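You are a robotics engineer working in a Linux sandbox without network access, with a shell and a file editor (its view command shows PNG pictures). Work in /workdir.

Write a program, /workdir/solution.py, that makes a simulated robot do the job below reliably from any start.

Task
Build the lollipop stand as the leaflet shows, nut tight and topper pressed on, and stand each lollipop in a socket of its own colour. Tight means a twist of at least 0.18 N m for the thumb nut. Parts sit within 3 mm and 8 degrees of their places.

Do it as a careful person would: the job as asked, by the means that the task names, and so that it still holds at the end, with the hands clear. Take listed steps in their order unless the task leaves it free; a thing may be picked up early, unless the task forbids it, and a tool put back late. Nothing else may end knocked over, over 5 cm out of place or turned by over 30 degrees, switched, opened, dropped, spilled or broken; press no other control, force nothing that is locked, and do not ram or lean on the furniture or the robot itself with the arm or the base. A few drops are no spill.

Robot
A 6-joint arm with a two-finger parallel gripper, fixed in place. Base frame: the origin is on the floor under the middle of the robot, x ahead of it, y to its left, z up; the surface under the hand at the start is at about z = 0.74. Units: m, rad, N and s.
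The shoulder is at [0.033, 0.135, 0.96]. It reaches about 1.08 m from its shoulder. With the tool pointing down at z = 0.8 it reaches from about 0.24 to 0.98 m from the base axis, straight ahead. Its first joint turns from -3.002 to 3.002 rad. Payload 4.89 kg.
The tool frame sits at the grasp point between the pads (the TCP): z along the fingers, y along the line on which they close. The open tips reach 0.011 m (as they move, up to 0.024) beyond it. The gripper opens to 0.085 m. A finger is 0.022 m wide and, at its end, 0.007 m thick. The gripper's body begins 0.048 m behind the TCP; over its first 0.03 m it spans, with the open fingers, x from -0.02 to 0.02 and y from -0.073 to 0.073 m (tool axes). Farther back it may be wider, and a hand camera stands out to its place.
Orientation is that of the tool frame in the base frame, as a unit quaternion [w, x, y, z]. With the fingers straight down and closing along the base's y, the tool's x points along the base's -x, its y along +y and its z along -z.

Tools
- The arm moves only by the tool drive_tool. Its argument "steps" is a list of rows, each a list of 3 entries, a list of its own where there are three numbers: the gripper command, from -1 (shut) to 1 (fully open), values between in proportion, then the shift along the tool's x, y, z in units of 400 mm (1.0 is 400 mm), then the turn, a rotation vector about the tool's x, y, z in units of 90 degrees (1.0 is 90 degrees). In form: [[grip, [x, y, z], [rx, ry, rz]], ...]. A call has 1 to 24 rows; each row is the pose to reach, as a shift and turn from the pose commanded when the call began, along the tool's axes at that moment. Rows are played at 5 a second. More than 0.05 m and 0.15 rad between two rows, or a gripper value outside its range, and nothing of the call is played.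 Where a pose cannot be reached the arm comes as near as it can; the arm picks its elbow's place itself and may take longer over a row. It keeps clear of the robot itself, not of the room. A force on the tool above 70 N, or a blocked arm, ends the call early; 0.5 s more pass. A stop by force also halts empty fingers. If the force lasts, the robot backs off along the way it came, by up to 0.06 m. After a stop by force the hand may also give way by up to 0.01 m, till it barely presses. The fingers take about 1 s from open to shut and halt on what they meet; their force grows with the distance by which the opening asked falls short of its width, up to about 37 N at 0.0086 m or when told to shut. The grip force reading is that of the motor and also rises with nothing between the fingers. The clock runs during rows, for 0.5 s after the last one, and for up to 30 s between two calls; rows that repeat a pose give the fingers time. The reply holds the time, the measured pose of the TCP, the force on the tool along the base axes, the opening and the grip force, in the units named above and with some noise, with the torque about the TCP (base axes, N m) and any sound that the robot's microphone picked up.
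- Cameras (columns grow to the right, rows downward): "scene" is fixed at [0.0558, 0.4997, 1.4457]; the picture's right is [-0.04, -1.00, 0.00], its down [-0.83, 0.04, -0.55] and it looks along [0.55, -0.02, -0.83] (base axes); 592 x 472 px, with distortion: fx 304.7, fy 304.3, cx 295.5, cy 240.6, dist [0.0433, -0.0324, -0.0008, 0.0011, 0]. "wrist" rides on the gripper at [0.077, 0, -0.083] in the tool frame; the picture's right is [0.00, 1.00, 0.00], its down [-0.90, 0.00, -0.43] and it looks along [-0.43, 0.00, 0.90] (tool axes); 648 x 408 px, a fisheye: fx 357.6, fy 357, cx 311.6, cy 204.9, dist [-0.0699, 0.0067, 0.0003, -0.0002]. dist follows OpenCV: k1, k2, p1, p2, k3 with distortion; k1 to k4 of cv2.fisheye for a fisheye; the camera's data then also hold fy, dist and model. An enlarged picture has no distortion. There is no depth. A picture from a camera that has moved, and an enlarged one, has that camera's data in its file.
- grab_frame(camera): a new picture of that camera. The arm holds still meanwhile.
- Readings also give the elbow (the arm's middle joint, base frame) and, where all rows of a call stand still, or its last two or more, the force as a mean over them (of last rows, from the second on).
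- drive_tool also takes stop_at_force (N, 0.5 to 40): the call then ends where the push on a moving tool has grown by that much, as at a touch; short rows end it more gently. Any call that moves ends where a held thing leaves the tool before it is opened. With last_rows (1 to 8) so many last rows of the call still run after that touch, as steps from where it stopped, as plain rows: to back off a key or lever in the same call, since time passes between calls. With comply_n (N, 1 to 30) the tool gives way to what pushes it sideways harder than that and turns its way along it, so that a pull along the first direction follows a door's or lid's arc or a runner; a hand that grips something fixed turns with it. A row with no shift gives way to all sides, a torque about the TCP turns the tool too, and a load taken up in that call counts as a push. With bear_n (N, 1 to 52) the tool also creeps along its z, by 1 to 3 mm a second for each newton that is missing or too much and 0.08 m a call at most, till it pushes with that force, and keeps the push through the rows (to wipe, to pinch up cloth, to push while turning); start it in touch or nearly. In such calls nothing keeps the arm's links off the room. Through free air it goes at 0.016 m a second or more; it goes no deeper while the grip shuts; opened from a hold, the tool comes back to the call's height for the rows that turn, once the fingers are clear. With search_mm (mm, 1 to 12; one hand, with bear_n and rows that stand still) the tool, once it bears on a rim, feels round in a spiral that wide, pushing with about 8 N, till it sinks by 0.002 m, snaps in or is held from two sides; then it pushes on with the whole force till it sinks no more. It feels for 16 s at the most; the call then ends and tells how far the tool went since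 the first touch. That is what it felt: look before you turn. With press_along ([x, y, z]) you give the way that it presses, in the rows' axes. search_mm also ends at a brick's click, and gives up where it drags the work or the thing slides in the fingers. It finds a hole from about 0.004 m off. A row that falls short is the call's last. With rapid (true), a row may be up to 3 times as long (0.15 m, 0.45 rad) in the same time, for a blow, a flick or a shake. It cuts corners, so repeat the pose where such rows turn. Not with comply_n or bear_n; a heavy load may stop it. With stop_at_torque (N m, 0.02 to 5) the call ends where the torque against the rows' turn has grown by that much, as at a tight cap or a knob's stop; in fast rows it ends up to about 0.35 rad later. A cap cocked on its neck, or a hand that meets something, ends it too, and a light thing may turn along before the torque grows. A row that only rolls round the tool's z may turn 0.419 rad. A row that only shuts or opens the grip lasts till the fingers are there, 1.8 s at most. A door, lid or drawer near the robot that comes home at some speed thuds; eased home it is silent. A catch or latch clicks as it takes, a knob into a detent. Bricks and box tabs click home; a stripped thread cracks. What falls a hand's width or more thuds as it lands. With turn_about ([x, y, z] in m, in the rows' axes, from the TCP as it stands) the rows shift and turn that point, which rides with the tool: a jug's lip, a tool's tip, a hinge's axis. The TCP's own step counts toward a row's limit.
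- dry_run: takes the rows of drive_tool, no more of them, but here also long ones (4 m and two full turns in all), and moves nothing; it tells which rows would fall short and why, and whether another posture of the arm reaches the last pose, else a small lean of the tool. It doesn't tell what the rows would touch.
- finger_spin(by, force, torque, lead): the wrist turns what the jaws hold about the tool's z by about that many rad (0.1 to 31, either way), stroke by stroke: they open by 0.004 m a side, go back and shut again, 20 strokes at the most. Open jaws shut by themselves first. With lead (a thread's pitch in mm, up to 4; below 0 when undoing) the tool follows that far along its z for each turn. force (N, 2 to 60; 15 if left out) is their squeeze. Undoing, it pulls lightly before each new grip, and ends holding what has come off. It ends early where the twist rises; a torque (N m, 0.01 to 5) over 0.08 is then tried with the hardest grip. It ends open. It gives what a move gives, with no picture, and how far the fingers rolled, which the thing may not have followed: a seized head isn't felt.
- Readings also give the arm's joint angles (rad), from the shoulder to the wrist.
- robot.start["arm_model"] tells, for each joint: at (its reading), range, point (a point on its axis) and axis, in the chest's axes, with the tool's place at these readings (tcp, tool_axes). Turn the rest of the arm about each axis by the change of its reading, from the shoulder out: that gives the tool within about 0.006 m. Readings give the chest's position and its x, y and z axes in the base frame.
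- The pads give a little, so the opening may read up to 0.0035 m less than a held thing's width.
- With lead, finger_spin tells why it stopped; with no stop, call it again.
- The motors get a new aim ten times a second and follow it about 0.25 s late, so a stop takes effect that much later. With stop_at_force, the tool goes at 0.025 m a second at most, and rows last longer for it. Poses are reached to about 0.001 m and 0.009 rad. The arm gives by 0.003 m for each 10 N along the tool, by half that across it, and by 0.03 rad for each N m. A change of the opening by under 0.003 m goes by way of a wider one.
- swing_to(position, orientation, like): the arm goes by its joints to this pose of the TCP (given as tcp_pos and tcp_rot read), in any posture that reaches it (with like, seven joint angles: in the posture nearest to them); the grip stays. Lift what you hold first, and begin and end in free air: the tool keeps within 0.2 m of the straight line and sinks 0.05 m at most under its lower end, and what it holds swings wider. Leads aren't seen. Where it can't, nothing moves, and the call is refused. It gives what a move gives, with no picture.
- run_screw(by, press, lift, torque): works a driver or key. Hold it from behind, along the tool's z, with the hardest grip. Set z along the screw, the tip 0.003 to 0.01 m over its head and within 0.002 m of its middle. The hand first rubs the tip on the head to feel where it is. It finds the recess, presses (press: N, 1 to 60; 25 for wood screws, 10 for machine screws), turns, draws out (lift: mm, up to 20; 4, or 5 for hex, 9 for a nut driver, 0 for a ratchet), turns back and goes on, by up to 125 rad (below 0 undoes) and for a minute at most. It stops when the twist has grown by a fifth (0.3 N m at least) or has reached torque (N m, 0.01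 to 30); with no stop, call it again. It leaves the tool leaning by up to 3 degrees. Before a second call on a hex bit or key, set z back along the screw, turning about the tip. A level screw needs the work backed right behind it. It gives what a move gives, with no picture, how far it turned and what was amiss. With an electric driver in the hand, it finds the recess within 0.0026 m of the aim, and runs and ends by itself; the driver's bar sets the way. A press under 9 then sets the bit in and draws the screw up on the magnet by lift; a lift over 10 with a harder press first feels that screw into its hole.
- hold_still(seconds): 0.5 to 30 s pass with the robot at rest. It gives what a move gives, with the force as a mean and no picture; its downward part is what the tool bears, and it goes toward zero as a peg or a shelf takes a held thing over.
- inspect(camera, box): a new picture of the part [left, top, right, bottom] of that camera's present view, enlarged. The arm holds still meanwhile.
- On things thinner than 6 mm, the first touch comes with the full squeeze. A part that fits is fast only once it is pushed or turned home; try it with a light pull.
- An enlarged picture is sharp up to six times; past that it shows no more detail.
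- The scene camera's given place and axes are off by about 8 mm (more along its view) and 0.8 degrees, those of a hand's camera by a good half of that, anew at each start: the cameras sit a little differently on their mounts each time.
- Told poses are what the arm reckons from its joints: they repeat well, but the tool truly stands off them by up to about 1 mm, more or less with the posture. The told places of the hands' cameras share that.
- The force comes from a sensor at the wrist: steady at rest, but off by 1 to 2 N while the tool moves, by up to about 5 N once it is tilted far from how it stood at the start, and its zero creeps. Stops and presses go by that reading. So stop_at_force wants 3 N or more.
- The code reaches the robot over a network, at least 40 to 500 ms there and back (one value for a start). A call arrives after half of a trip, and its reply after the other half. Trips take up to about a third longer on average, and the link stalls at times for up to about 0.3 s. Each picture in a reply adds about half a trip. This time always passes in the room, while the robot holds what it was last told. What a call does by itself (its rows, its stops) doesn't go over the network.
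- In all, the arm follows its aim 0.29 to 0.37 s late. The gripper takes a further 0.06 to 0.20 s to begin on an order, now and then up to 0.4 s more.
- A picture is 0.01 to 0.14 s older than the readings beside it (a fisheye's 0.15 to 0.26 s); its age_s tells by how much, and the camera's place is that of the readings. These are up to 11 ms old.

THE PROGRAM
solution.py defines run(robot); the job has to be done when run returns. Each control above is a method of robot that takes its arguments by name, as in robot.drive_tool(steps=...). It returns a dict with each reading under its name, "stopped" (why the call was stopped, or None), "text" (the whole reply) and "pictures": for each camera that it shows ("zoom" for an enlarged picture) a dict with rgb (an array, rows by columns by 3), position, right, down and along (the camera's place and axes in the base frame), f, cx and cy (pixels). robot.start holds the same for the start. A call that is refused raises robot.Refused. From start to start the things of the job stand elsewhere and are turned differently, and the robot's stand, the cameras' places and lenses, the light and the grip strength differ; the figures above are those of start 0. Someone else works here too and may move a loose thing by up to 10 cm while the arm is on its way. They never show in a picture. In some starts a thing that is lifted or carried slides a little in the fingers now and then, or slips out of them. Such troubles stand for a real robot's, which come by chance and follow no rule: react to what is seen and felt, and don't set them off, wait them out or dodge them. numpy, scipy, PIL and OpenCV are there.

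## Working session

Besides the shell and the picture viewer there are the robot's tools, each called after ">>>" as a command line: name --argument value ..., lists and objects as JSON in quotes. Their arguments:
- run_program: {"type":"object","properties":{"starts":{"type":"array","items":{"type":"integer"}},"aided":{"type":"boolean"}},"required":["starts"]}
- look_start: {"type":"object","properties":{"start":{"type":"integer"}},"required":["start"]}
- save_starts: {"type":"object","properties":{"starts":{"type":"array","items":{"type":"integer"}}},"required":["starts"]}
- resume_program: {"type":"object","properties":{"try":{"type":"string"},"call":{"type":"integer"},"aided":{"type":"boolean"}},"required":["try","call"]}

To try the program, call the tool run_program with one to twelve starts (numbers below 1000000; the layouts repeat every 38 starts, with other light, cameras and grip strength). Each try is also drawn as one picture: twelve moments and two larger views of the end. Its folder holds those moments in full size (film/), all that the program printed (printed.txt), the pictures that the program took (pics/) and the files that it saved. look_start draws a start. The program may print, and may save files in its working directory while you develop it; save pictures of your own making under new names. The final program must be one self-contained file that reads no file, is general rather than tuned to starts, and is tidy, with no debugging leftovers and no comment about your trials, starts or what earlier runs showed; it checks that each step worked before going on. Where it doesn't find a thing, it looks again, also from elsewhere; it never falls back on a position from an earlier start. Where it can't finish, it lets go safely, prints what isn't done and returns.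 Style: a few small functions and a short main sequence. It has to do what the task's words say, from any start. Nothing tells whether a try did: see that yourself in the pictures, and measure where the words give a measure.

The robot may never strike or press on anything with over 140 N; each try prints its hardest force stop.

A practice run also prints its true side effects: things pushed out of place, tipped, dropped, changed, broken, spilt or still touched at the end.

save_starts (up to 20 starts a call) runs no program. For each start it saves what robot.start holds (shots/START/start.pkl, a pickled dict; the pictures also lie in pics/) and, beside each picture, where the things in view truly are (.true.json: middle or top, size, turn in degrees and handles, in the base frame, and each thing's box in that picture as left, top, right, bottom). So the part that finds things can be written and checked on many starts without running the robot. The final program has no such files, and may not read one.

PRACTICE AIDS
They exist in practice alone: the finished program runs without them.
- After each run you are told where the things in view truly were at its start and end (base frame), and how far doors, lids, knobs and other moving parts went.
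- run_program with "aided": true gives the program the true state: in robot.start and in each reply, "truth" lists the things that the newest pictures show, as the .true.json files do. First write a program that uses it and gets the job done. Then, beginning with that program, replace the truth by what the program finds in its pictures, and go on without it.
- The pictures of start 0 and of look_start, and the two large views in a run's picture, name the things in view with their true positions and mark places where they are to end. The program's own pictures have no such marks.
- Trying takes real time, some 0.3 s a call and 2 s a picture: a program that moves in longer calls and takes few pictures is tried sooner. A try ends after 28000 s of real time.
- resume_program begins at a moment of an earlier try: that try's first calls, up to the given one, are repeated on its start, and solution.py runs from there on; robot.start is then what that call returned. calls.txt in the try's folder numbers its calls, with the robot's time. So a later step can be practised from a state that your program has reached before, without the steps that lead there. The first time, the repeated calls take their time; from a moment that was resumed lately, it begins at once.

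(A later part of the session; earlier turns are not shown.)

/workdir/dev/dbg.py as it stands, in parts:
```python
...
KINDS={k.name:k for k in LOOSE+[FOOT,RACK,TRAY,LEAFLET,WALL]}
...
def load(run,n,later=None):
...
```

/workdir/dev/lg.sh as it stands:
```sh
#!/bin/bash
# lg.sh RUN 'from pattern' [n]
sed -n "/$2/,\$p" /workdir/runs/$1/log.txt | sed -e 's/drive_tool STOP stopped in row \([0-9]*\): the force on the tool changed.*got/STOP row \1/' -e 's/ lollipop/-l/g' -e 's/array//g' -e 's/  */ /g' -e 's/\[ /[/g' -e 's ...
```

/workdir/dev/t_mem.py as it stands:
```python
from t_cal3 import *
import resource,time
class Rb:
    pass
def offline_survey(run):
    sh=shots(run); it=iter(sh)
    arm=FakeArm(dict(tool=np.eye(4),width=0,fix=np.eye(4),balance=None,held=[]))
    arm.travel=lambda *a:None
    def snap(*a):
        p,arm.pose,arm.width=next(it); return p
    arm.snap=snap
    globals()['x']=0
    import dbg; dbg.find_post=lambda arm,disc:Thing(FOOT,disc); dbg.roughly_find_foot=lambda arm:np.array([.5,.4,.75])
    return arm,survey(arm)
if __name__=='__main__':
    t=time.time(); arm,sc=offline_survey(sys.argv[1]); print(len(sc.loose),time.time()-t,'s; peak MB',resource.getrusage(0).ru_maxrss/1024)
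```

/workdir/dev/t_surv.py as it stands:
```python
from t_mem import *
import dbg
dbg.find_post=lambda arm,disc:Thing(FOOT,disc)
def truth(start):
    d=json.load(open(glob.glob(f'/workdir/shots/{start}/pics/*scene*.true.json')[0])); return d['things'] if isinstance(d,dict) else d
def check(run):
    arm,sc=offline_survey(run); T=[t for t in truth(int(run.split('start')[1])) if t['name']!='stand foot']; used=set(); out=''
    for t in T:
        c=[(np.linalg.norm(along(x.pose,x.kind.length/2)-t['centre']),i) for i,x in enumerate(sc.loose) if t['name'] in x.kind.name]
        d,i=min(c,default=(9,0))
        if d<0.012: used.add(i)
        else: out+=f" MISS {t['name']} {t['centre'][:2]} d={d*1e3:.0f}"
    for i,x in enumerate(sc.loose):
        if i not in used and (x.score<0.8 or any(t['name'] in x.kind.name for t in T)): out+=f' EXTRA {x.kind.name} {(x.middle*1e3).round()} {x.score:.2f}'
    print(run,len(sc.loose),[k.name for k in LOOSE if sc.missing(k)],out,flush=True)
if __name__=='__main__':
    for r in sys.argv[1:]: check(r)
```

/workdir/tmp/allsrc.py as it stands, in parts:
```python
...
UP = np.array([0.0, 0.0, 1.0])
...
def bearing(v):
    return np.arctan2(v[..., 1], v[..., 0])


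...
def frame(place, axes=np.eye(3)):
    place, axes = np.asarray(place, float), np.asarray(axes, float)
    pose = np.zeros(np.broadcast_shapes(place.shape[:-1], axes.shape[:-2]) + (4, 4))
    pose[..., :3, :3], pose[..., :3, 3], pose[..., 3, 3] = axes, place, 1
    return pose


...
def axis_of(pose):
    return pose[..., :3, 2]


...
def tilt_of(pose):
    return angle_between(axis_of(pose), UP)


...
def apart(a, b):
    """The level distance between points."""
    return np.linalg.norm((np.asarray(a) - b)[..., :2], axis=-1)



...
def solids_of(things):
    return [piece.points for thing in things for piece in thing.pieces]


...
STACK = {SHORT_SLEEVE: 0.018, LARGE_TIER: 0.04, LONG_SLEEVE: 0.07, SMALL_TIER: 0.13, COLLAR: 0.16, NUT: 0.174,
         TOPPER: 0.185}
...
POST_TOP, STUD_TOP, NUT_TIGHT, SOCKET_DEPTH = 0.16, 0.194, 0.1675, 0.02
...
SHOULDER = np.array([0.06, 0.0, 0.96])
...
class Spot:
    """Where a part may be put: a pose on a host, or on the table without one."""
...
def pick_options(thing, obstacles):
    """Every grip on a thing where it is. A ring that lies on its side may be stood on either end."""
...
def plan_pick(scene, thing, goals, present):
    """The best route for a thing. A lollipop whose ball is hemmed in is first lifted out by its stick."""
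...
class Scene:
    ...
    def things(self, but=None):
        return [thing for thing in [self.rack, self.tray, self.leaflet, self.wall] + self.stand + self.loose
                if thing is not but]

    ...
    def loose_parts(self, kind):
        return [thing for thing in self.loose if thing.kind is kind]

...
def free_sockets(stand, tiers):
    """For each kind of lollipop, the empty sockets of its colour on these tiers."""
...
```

View /workdir/tmp/a.png

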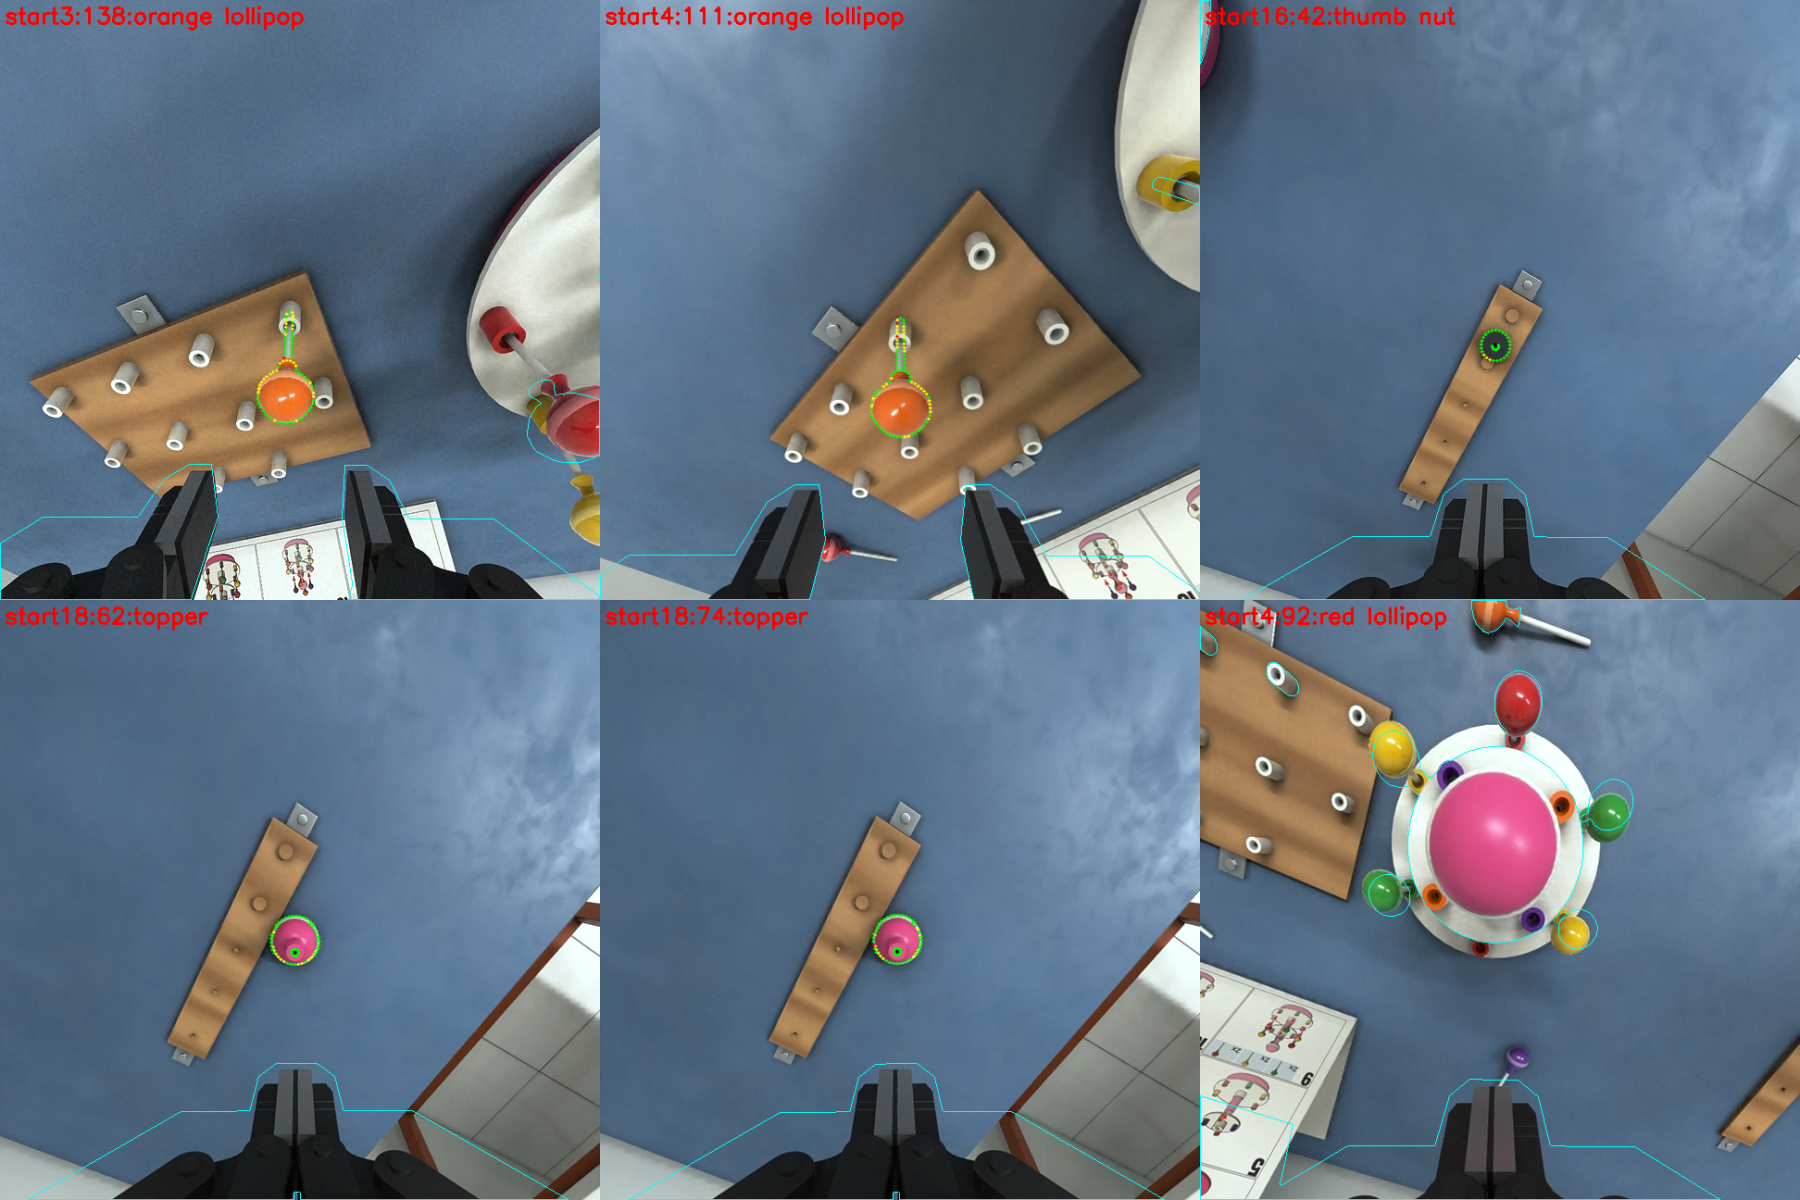

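```bash
cd /workdir/dev; ./lg.sh 027_start12 'PICK topper' 42 | grep -vE "confirm|grasp" | cut -c1-140 | sed -n '1,12p;30,42p'; grep -h -A1 "snap" ../runs/027_*/log.txt | sed -e 's/  */ /g' | cut -c1-140; cat > t_nogrip.py <<'E'
from t_surv import *
run,n,kind=sys.argv[1],int(sys.argv[2]),KINDS[sys.argv[3]]
arm,sc,v=load(run,n)
for t in sc.loose_parts(kind):
    print(t.middle*1e3,'tilt',np.degrees(tilt_of(t.pose)).round(),'r',apart(t.middle,SHOULDER).round(3),'axis vs radial',np.degrees(bearing(axis_of(t.pose))-bearing(t.middle-SHOULDER)).round())
    ob=solids_of(sc.things(but=t)); free=pick_options(t,[]).cost; print('all',pick_options(t,ob).cost.min(),'none',free.min(),'per hold',free.min((0,2)))
    for o in sc.things(but=t):
        c=pick_options(t,solids_of([o])).cost.min()
        if c>free.min()+.5: print('  blocked by',o.kind.name,c)
    goals=[Spot(frame(STACK[kind]*UP),sc.foot,STUD_TOP-STACK[kind])] if kind in STACK else free_sockets(sc.stand,sc.tiers).get(kind,[])
    g,spots=plan_pick(sc,t,goals,arm.pose); print('route',g.cost,g.kind.width,[round(float(s.onward),1) for s in spots])
E
python t_nogrip.py 027_start18 74 topper; python t_nogrip.py 027_start4 96 "red lollipop"
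```

```text
[241 622] PICK topper [483. 765. 792.] tilt 3 goals 1
[248 638] #62 hold s [0.78] grip [0.1 -0.2 12.8] lean [19.8 0.1] tip moved [-0.8 0.2 2.1] w 47.3
[250 641] #63 hold s [0.88] grip [-1. 0.1 14.6] lean [20.4 0.3] tip moved [-0.6 0.5 1.6] w 47.3
[250 641] host foot [-0.8 0.4 -0.1] turn [-0. -0. -0.2] s [0.73, 0.56]
[252 646] drive_tool STOP stopped in row 11 F [2.2, -0.3, -0.3] z 0.9969 w 0.0473 
[252 646] ?? MISSED foot short 6.3 raised 0.0 side [0.3 -0.5] topper
[255 648] #64 hold s [0.84] grip [-1.2 0.3 15.4] lean [20.6 0.2] tip moved [-0.1 0.1 0.8] w 47.3
[255 648] host foot [0. -0. -0.3] turn [-0. -0. 0.4] s [0.76, 0.52]
[257 653] drive_tool STOP stopped in row 11 F [2.0, -0.3, 0.7] z 0.997 w 0.0473 
[257 653] ?? MISSED foot short 6.0 raised 0.0 side [-0.2 0.5] topper
[260 656] #65 hold s [0.77] grip [-1.8 -0.2 16.3] lean [20.6 0.2] tip moved [-0.5 -0.4 0.9] w 47.3
[260 656] host foot [-0. -0.3 -0. ] turn [0. 0. 0.1] s [0.74, 0.56]
[282 691] ?? MISSED foot short 5.6 raised 0.0 side [0.2 0.1] topper
[285 693] #70 hold s [0.85] grip [-1.2 -0.2 15.8] lean [20.4 0.1] tip moved [0.1 -0.3 0.2] w 47.3
[285 693] host foot [0.1 -0.1 -0.2] turn [-0. -0. 0.4] s [0.77, 0.52]
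[287 698] lower on foot short -0.4 raised 0.0 side [0.5 0.1] topper
[288 701] drive_tool STOP stopped in row 11 ['heard: snap'] F [4.6, -1.6, -0.4] z 0.9883 w 0.0473 
[291 704] #71 shows topper True [0.74]
[291 704] #71 left topper at goal
[291 704] PICK red-l [569. 240. 753.] tilt 82 goals 2
[298 722] #73 hold s [0.85, 0.87] grip [-2.7 -0.5 15.2] lean [29.9 0. ] tip moved [0.2 -0.3 -0.1] w 25.5
[ 288 701.7] drive_tool STOP stopped in row 11 ['heard: snap'] F [4.6, -1.6, -0.4] z 0.9883 w 0.0473 
[ 291 704.8] #71 shows topper True [0.74]
--
[ 258 673.1] drive_tool ['heard: snap'] F [-1.4, 0.3, 1.1] z 0.986 w 0.0476 
[ 258 673.1] lower on foot short -0.2 raised 0.0 side [-0. 0.1] topper
--
 return View(self.snap(box), self.balance, self.fix).behind(hand_solids(self.pose, self.width))
 ~~~~~~~~~^^^^^
--
 File "solution.py", line 1084, in snap
 return self.call("inspect", camera="wrist", box=box)["pictures"]["zoom"]
--
[ 236 621.7] drive_tool ['heard: snap'] F [0.0, -1.9, 3.3] z 0.9881 w 0.0476 
[ 236 621.7] lower on foot short 0.1 raised 0.0 side [ 0.2 -0.1] topper
--
[ 227 562.6] drive_tool ['heard: snap'] F [0.1, -0.8, 1.1] z 0.9874 w 0.0476 
[ 227 562.6] lower on foot short 0.2 raised 0.0 side [ 0.1 -0.3] topper
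--
 return View(self.snap(box), self.balance, self.fix).behind(hand_solids(self.pose, self.width))
 ~~~~~~~~~^^^^^
--
 File "solution.py", line 1084, in snap
 return self.call("inspect", camera="wrist", box=box)["pictures"]["zoom"]
--
[ 192 532.9] drive_tool ['heard: snap'] F [-1.6, -1.2, 3.4] z 0.9884 w 0.0472 
[ 192 532.9] lower on foot short 0.0 raised 0.0 side [ 0.3 -0.3] topper
[119.9 755.7 760.2] tilt 180.0 r 0.758 axis vs radial -11.0
all 1.6383150218916813 none 1.6123011620439878 per hold [inf inf inf inf inf inf inf inf inf inf inf inf inf inf 1.6 inf inf inf inf inf inf inf inf inf inf inf inf inf inf inf inf inf inf inf inf inf]
route inf 0.048 [0.0, 7.0, 7.0, 7.0, 7.8, 7.7, 7.8, 7.8, 7.7, 7.8, 7.8, 7.7, 7.8]
[ 669.2 -815.   753.5] tilt 82.0 r 1.018 axis vs radial -114.0
all inf none inf per hold [inf inf inf inf inf inf inf inf inf inf inf inf inf inf inf inf inf inf inf inf inf inf inf inf inf inf inf inf inf inf inf inf inf inf inf inf]
route inf 0.027 [0.0]
```

```bash
cd /workdir; wc -l dev/src/*.py; ls runs | tail -20; free -m; nproc
```

```text
  121 dev/src/00_head.py
  208 dev/src/10_models.py
  193 dev/src/20_vision.py
  243 dev/src/30_detect.py
  235 dev/src/40_plan.py
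  114 dev/src/50_arm.py
  224 dev/src/55_scene.py
  386 dev/src/60_job.py
 1724 total
025_start7
025_start8
026_start10
026_start11
026_start12
026_start13
026_start14
026_start16
026_start17
026_start18
026_start21
026_start8
027_start10
027_start12
027_start16
027_start18
027_start3
027_start33
027_start4
027_start7
               total        used        free      shared  buff/cache   available
Mem:            3984         369        3414          13         441        3614
Swap:              0           0           0
2
```

```bash
cd /workdir; cat dev/src/00_head.py dev/src/10_models.py
```

```text
"""Build the lollipop stand as the leaflet shows and stand the lollipops in their sockets.

Parts are found with the wrist camera: colours give a first guess and a model of each part is
then fitted to the edges in the pictures. Poses are 4 x 4 matrices in the base frame; a part's
own z runs along its axis, from the end that goes down in the finished stand.
"""
from collections import namedtuple
from copy import copy
from dataclasses import dataclass, replace
from functools import lru_cache, reduce
from itertools import product

import cv2
import numpy as np
from numpy.linalg import inv
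from scipy.ndimage import maximum_filter1d
from scipy.optimize import least_squares
from scipy.spatial.transform import Rotation

cv2.setNumThreads(1)


class Trouble(Exception):
    """A step did not work."""
    tries = 1  # how many tries it uses up


class DeadEnd(Trouble):
    """A step did not work, and trying again is not likely to help."""
    tries = 4


# ---------------------------------------------------------------- geometry

UP = np.array([0.0, 0.0, 1.0])
TABLE = 0.74


def unit(v):
    v = np.asarray(v, float)
    return v / np.maximum(np.linalg.norm(v, axis=-1, keepdims=True), 1e-12)


def heading(angle):
    angle = np.asarray(angle, float)
    return np.stack([np.cos(angle), np.sin(angle), 0 * angle], -1)


def bearing(v):
    return np.arctan2(v[..., 1], v[..., 0])


def angle_between(a, b):
    return np.arccos(np.clip((unit(a) * unit(b)).sum(-1), -1, 1))


def turn(rotvec):
    return Rotation.from_rotvec(rotvec).as_matrix()


def rotvec_of(matrix):
    return Rotation.from_matrix(matrix).as_rotvec()


def swing(a, b):
    """The least rotation that takes direction a to direction b."""
    return turn(unit(np.cross(a, b)) * angle_between(a, b)[..., None])


def frame(place, axes=np.eye(3)):
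    place, axes = np.asarray(place, float), np.asarray(axes, float)
    pose = np.zeros(np.broadcast_shapes(place.shape[:-1], axes.shape[:-2]) + (4, 4))
    pose[..., :3, :3], pose[..., :3, 3], pose[..., 3, 3] = axes, place, 1
    return pose


def place_of(pose):
    return pose[..., :3, 3]


def axis_of(pose):
    return pose[..., :3, 2]


def shifted(pose, by):
    return frame(place_of(pose) + by, pose[..., :3, :3])


def apply(pose, points):
    return np.asarray(points) @ np.swapaxes(pose[..., :3, :3], -1, -2) + pose[..., None, :3, 3]


def along(pose, height):
    """The point at this height on a pose's own z axis."""
    return place_of(pose) + height * axis_of(pose)


def spun(pose, angles):
    """The pose turned about its own axis by each of these angles."""
    return pose @ frame(np.zeros(3), turn(np.multiply.outer(angles, UP)))


def tilt_of(pose):
    return angle_between(axis_of(pose), UP)


def twist(six):
    return frame(six[:3], turn(six[3:]))


def close_to(a, b, distance=0.02):
    """Whether poses are within this distance and 0.3 rad of each other."""
    alike = (a[..., :3, :3] * b[..., :3, :3]).sum((-1, -2)) > 1 + 2 * np.cos(0.3)
    return alike & (np.linalg.norm(place_of(a) - place_of(b), axis=-1) < distance)


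def apart(a, b):
    """The level distance between points."""
    return np.linalg.norm((np.asarray(a) - b)[..., :2], axis=-1)



# ---------------------------------------------------------------- the parts

Piece = namedtuple("Piece", "colour points")  # convex; one without a colour only hides and obstructs


def lathe(colour, *rings, at=(0, 0), sides=40):
    """A round piece from pairs of radius and height. Pieces are given in mm."""
    circle = heading(np.arange(sides) * 2 * np.pi / sides)
    return Piece(colour, np.concatenate([r * circle + [at[0], at[1], h] for r, h in rings]) / 1000)


def ball(colour, radius, height):
    return lathe(colour, *[(radius * np.sin(a), height - radius * np.cos(a)) for a in np.linspace(0.1, 3.04, 17)])


def block(colour, xs, ys, zs):
    return Piece(colour, np.array(list(product(xs, ys, zs))) / 1000)


@dataclass(eq=False)
class Kind:
    name: str
    shape: list
    colour: str = None  # it is first spotted as a round patch of this colour ...
    radius: float = 0  # ... and this radius, ...
    middle: float = 0  # ... at this height on its axis
    width: float = 0  # between the pads, ...
    grip: float = 0  # ... at this height on its axis
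    rests: list = ()  # the tilt of its axis and the height of its middle, for each way in which it may lie
    keyed: bool = False  # its turn about its axis matters, up to half a turn
    sockets: tuple = ()  # colour and mouth of each
    count: int = 1

    @property
    def length(self):
        return max(piece.points[:, 2].max() for piece in self.shape)

    @property
    def is_lollipop(self):
        return self.colour in LOLLIPOPS

    @property
    def has_ball(self):
        return self.is_lollipop or self is TOPPER

    @property
    def reversible(self):
        return self in (SHORT_SLEEVE, LONG_SLEEVE, COLLAR)


@dataclass(eq=False)
class Thing:
    kind: Kind
    pose: np.ndarray
    score: float = 1.0

    @property
    def middle(self):
        return along(self.pose, self.kind.middle)

    @property
    def reversed(self):
        return Thing(self.kind, self.pose @ frame(self.kind.length * UP, turn([np.pi, 0, 0])))

    @property
    def pieces(self):
        return [Piece(piece.colour, apply(self.pose, piece.points)) for piece in self.kind.shape]


def solids_of(things):
    return [piece.points for thing in things for piece in thing.pieces]


def tier(name, radius, ring, first, colours):
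    spots = ring * heading(np.radians(first) + np.arange(2 * len(colours)) * np.pi / len(colours))
    shape = [lathe("white", (radius, 0), (radius, 5), sides=96), lathe(None, (16, 5), (16, 30)),
             block("hole", (-7.5, 7.5), (-4.5, 4.5), (30,))]
    shape += [lathe(colour, (7.2, 5), (7.2, 25), at=spot) for colour, spot in zip(2 * colours, spots)]
    return Kind(name, shape, "white", radius / 1000, 0.005, 0.032, 0.021, [(0, 0.005)], keyed=True,
                sockets=tuple(zip(2 * colours, spots / 1000 + 0.025 * UP)))


def sleeve(name, length, grip):
    shape = [lathe("pink", (13.5, 0), (13.5, length)), lathe("hole", (8.5, length))]
    return Kind(name, shape, "pink", 0.0135, length / 2000, 0.027, grip,
                [(0, length / 2000), (np.pi / 2, 0.0135)])


def lollipop(colour):
    shape = [ball(colour, 12.85, 81), lathe(colour, (13.2, 78.7), (13.2, 83.3)), lathe(colour, (4.7, 58), (2.6, 64)),
             lathe(colour, (2.6, 64), (2.6, 69)), lathe("grey", (1.3, 0), (2, 0.7), (2, 58))]
    return Kind(colour + " lollipop", shape, colour, 0.013, 0.081, 0.027, 0.081, [(1.434, 0.0132)], count=2)


def rack():
    spots = 62 * np.array([(x, y, 0) for y in (-1, 0, 1) for x in (-1.5, -0.5, 0.5, 1.5) if y < 1 or abs(x) < 1])
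    shape = [block("wood", (-109, 109), (-79.5, 79.5), (0, 8)), block(None, (-14, 14), (-104, 104), (0, 6))]
    shape += [lathe("white", (6.3, 8), (6.3, 29.5), at=spot) for spot in spots]
    return Kind("rack", shape, sockets=tuple(("white", spot / 1000 + 0.0295 * UP) for spot in spots))


STICK = 0.004
DISC = lathe("pink", (70, 2), (70, 8.5), (69.55, 9.55), (68.5, 10), sides=96)
POST_END = [block("metal", (-7, 7), (-4, 4), (158.5,)), lathe("metal", (3, 160), (3, 193), (2, 194))]
FOOT = Kind("foot", [DISC, block(None, (-7, 7), (-4, 4), (10, 160)), POST_END[1]], "pink", 0.07, 0.01, keyed=True)
SHORT_SLEEVE = sleeve("short sleeve", 22, 0.013)
LONG_SLEEVE = sleeve("long sleeve", 60, 0.036)
LARGE_TIER = tier("large tier", 88, 76, 0, ["red", "yellow", "green"])
SMALL_TIER = tier("small tier", 55, 44, 45, ["purple", "orange"])
COLLAR = Kind("collar", [lathe("metal", (14, 8)), lathe(None, (13, 0), (13, 6)), lathe("hole", (3.5, 8))],
              "grey", 0.014, 0.004, 0.028, 0.006, [(0, 0.004), (np.pi / 2, 0.014)])
NUT = Kind("thumb nut", [lathe("dark", (14.75, 4.5), (14.75, 14)), lathe(None, (7, 0), (7, 4.5)),
                         lathe("hole", (3.27, 14)), lathe("hole", (3.27, 0))],
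           "black", 0.015, 0.009, 0.0295, 0.009, [(0, 0.009), (np.pi / 2, 0.015), (np.pi, 0.005)])
TOPPER = Kind("topper", [ball("pink", 24, 52), lathe("white", (25.2, 48.5), (25.2, 55.5)),
                         lathe("pink", (8, 0), (8, 30)), lathe("hole", (3.2, 0))],
              "pink", 0.024, 0.052, 0.048, 0.052, [(0, 0.052), (1.24, 0.024), (np.pi, 0.0195)])
LOLLIPOPS = {colour: lollipop(colour) for colour in ("green", "yellow", "red", "orange", "purple")}
BY_THE_STICK = {kind: [replace(kind, width=STICK, grip=grip) for grip in (0.044, 0.025)] for kind in LOLLIPOPS.values()}
RACK = rack()
TRAY = Kind("tray", [block("wood", (-137, 137), (-25.5, 25.5), (0, 8)), block(None, (-160, 160), (-14, 14), (0, 6)),
                     block(None, (-118, 118), (-9, 9), (0, 15))])
LEAFLET = Kind("leaflet", [Piece("white", np.array([
    (x, 0.097 + side * 0.097 * (1 - rise), 0.266 * rise) for x in (-0.218, 0.218) for side in (-1, 1)
    for rise in (step / 6, (step + 1) / 6)])) for step in range(6)])
WALL = Kind("wall", [block(None, (-2000, 2000), (190, 2000), (0, 1500))])

# The leaflet's order, with the height above the table at which each part comes to rest on the post.
STACK = {SHORT_SLEEVE: 0.018, LARGE_TIER: 0.04, LONG_SLEEVE: 0.07, SMALL_TIER: 0.13, COLLAR: 0.16, NUT: 0.174,
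         TOPPER: 0.185}
LOOSE = list(STACK) + list(LOLLIPOPS.values())
POST_TOP, STUD_TOP, NUT_TIGHT, SOCKET_DEPTH = 0.16, 0.194, 0.1675, 0.02


# ---------------------------------------------------------------- the arm and the hand

SHOULDER = np.array([0.06, 0.0, 0.96])
UPPER_ARM, FOREARM, WRIST_SIDE, WRIST_LINK, HAND = 0.425, 0.392, 0.134, 0.100, 0.2418
FULL_GAP, PAD_HALF = 0.085, 0.011
EYE = np.array([0.077, 0, -0.083])  # the camera in the tool's frame

Posture = namedtuple("Posture", "reach room roll links")


def wrist_axes(place, z):
    """The wrist's centre from the shoulder, the arm's outward direction, and that of the last link."""
    wrist = place - HAND * z - SHOULDER
    pan = bearing(wrist) - np.arcsin(WRIST_SIDE / np.maximum(apart(wrist, 0), WRIST_SIDE))
    return wrist, heading(pan), unit(np.cross(z, heading(pan + np.pi / 2)))


def posture(tool):
    """For a tool pose: how far the arm stretches, how much nearer the tool could come before the elbow
    folds up or meets the robot's body, the last joint's angle, and points along the links."""
    wrist, out, link = wrist_axes(place_of(tool), axis_of(tool))
    bend, side = wrist - WRIST_LINK * link, np.cross(UP, out)
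    end = bend - WRIST_SIDE * side
    reach = np.linalg.norm(end, axis=-1, keepdims=True)
    share = np.clip((reach ** 2 + UPPER_ARM ** 2 - FOREARM ** 2) / (2 * reach * UPPER_ARM), -1, 1)
    elbow = UPPER_ARM * (share * unit(end) + np.sqrt(1 - share ** 2) * np.cross(unit(end), side))
    forearm = np.linspace(end, elbow, 14) + 0.007 * side
    links = [wrist + 0.05 * axis_of(tool), wrist, *np.linspace(bend, end, 5), *forearm, elbow + WRIST_SIDE * side]
    roll = np.arctan2((tool[..., :3, 1] * link).sum(-1), -(tool[..., :3, 0] * link).sum(-1))
    lean = np.arctan2((elbow * out).sum(-1), elbow[..., 2])
    least_lean = np.interp(bearing(out), [0.2, 0.55, 1.2, 2], [-0.7, -0.25, -0.23, 0])
    room = np.min([UPPER_ARM * (lean - least_lean), reach[..., 0] - 0.17, (end * out).sum(-1) - 0.06], 0)
    return Posture(reach[..., 0], room, roll, np.stack(links, -2) + SHOULDER)


def tool_pose(place, z, roll):
    """The tool pose with this direction of the fingers and this angle of the last joint."""
    link = wrist_axes(place, z)[2]
    x = -np.cos(roll)[..., None] * link - np.sin(roll)[..., None] * np.cross(z, link)
    return frame(place, np.stack([x, np.cross(z, x), np.broadcast_to(z, x.shape)], -1))


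def tip_reach(gap):
    """How far the fingertips stand out beyond the TCP."""
    return np.sqrt(0.0574 ** 2 - (gap / 2 - 0.0057) ** 2) - 0.033


def loft(*ends):
    """The corners of a solid between two rectangles, each as (x from, x to, y from, y to, z) in mm."""
    return np.array([[[(x, y, end[4]) for y in end[2:4]] for x in end[:2]] for end in ends]) / 1000


def finger_solids(gap):
    y, z = 500 * gap, 1000 * tip_reach(gap)
    cuts = [(-11, 11, y, y + 7.5, z), (-11, 11, y, y + 13, z - 9), (-11, 11, y, y + 14, z - 30),
            (-11, 11, y, y + 20, z - 38)]
    finger = [loft(a, b) for a, b in zip(cuts, cuts[1:])]
    finger.append(loft((-19.5, 19.5, y + 1, y + 30, z - 39), (-19.5, 19.5, 6, 74, -70)))
    return finger + [solid * [1, -1, 1] for solid in finger]


BODY_SOLIDS = [loft((-20, 20, -70, 70, -62), (-20, 20, -70, 70, -95)),
               loft((-32, 32, -38, 38, -68), (-42, 42, -42, 42, -150)),
               loft((-57, -35, -24, 24, -88), (-57, -35, -24, 24, -135))]
CAMERA_SOLIDS = [loft((63, 103, -17, 17, -76), (63, 103, -17, 17, -118)),
                 loft((35, 70, -9, 9, -88), (35, 70, -9, 9, -112))]


def hand_solids(tool, gap):
    """What the hand may hide from its camera."""
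    return [apply(tool, solid.reshape(-1, 3)) for solid in finger_solids(gap) + BODY_SOLIDS]
```

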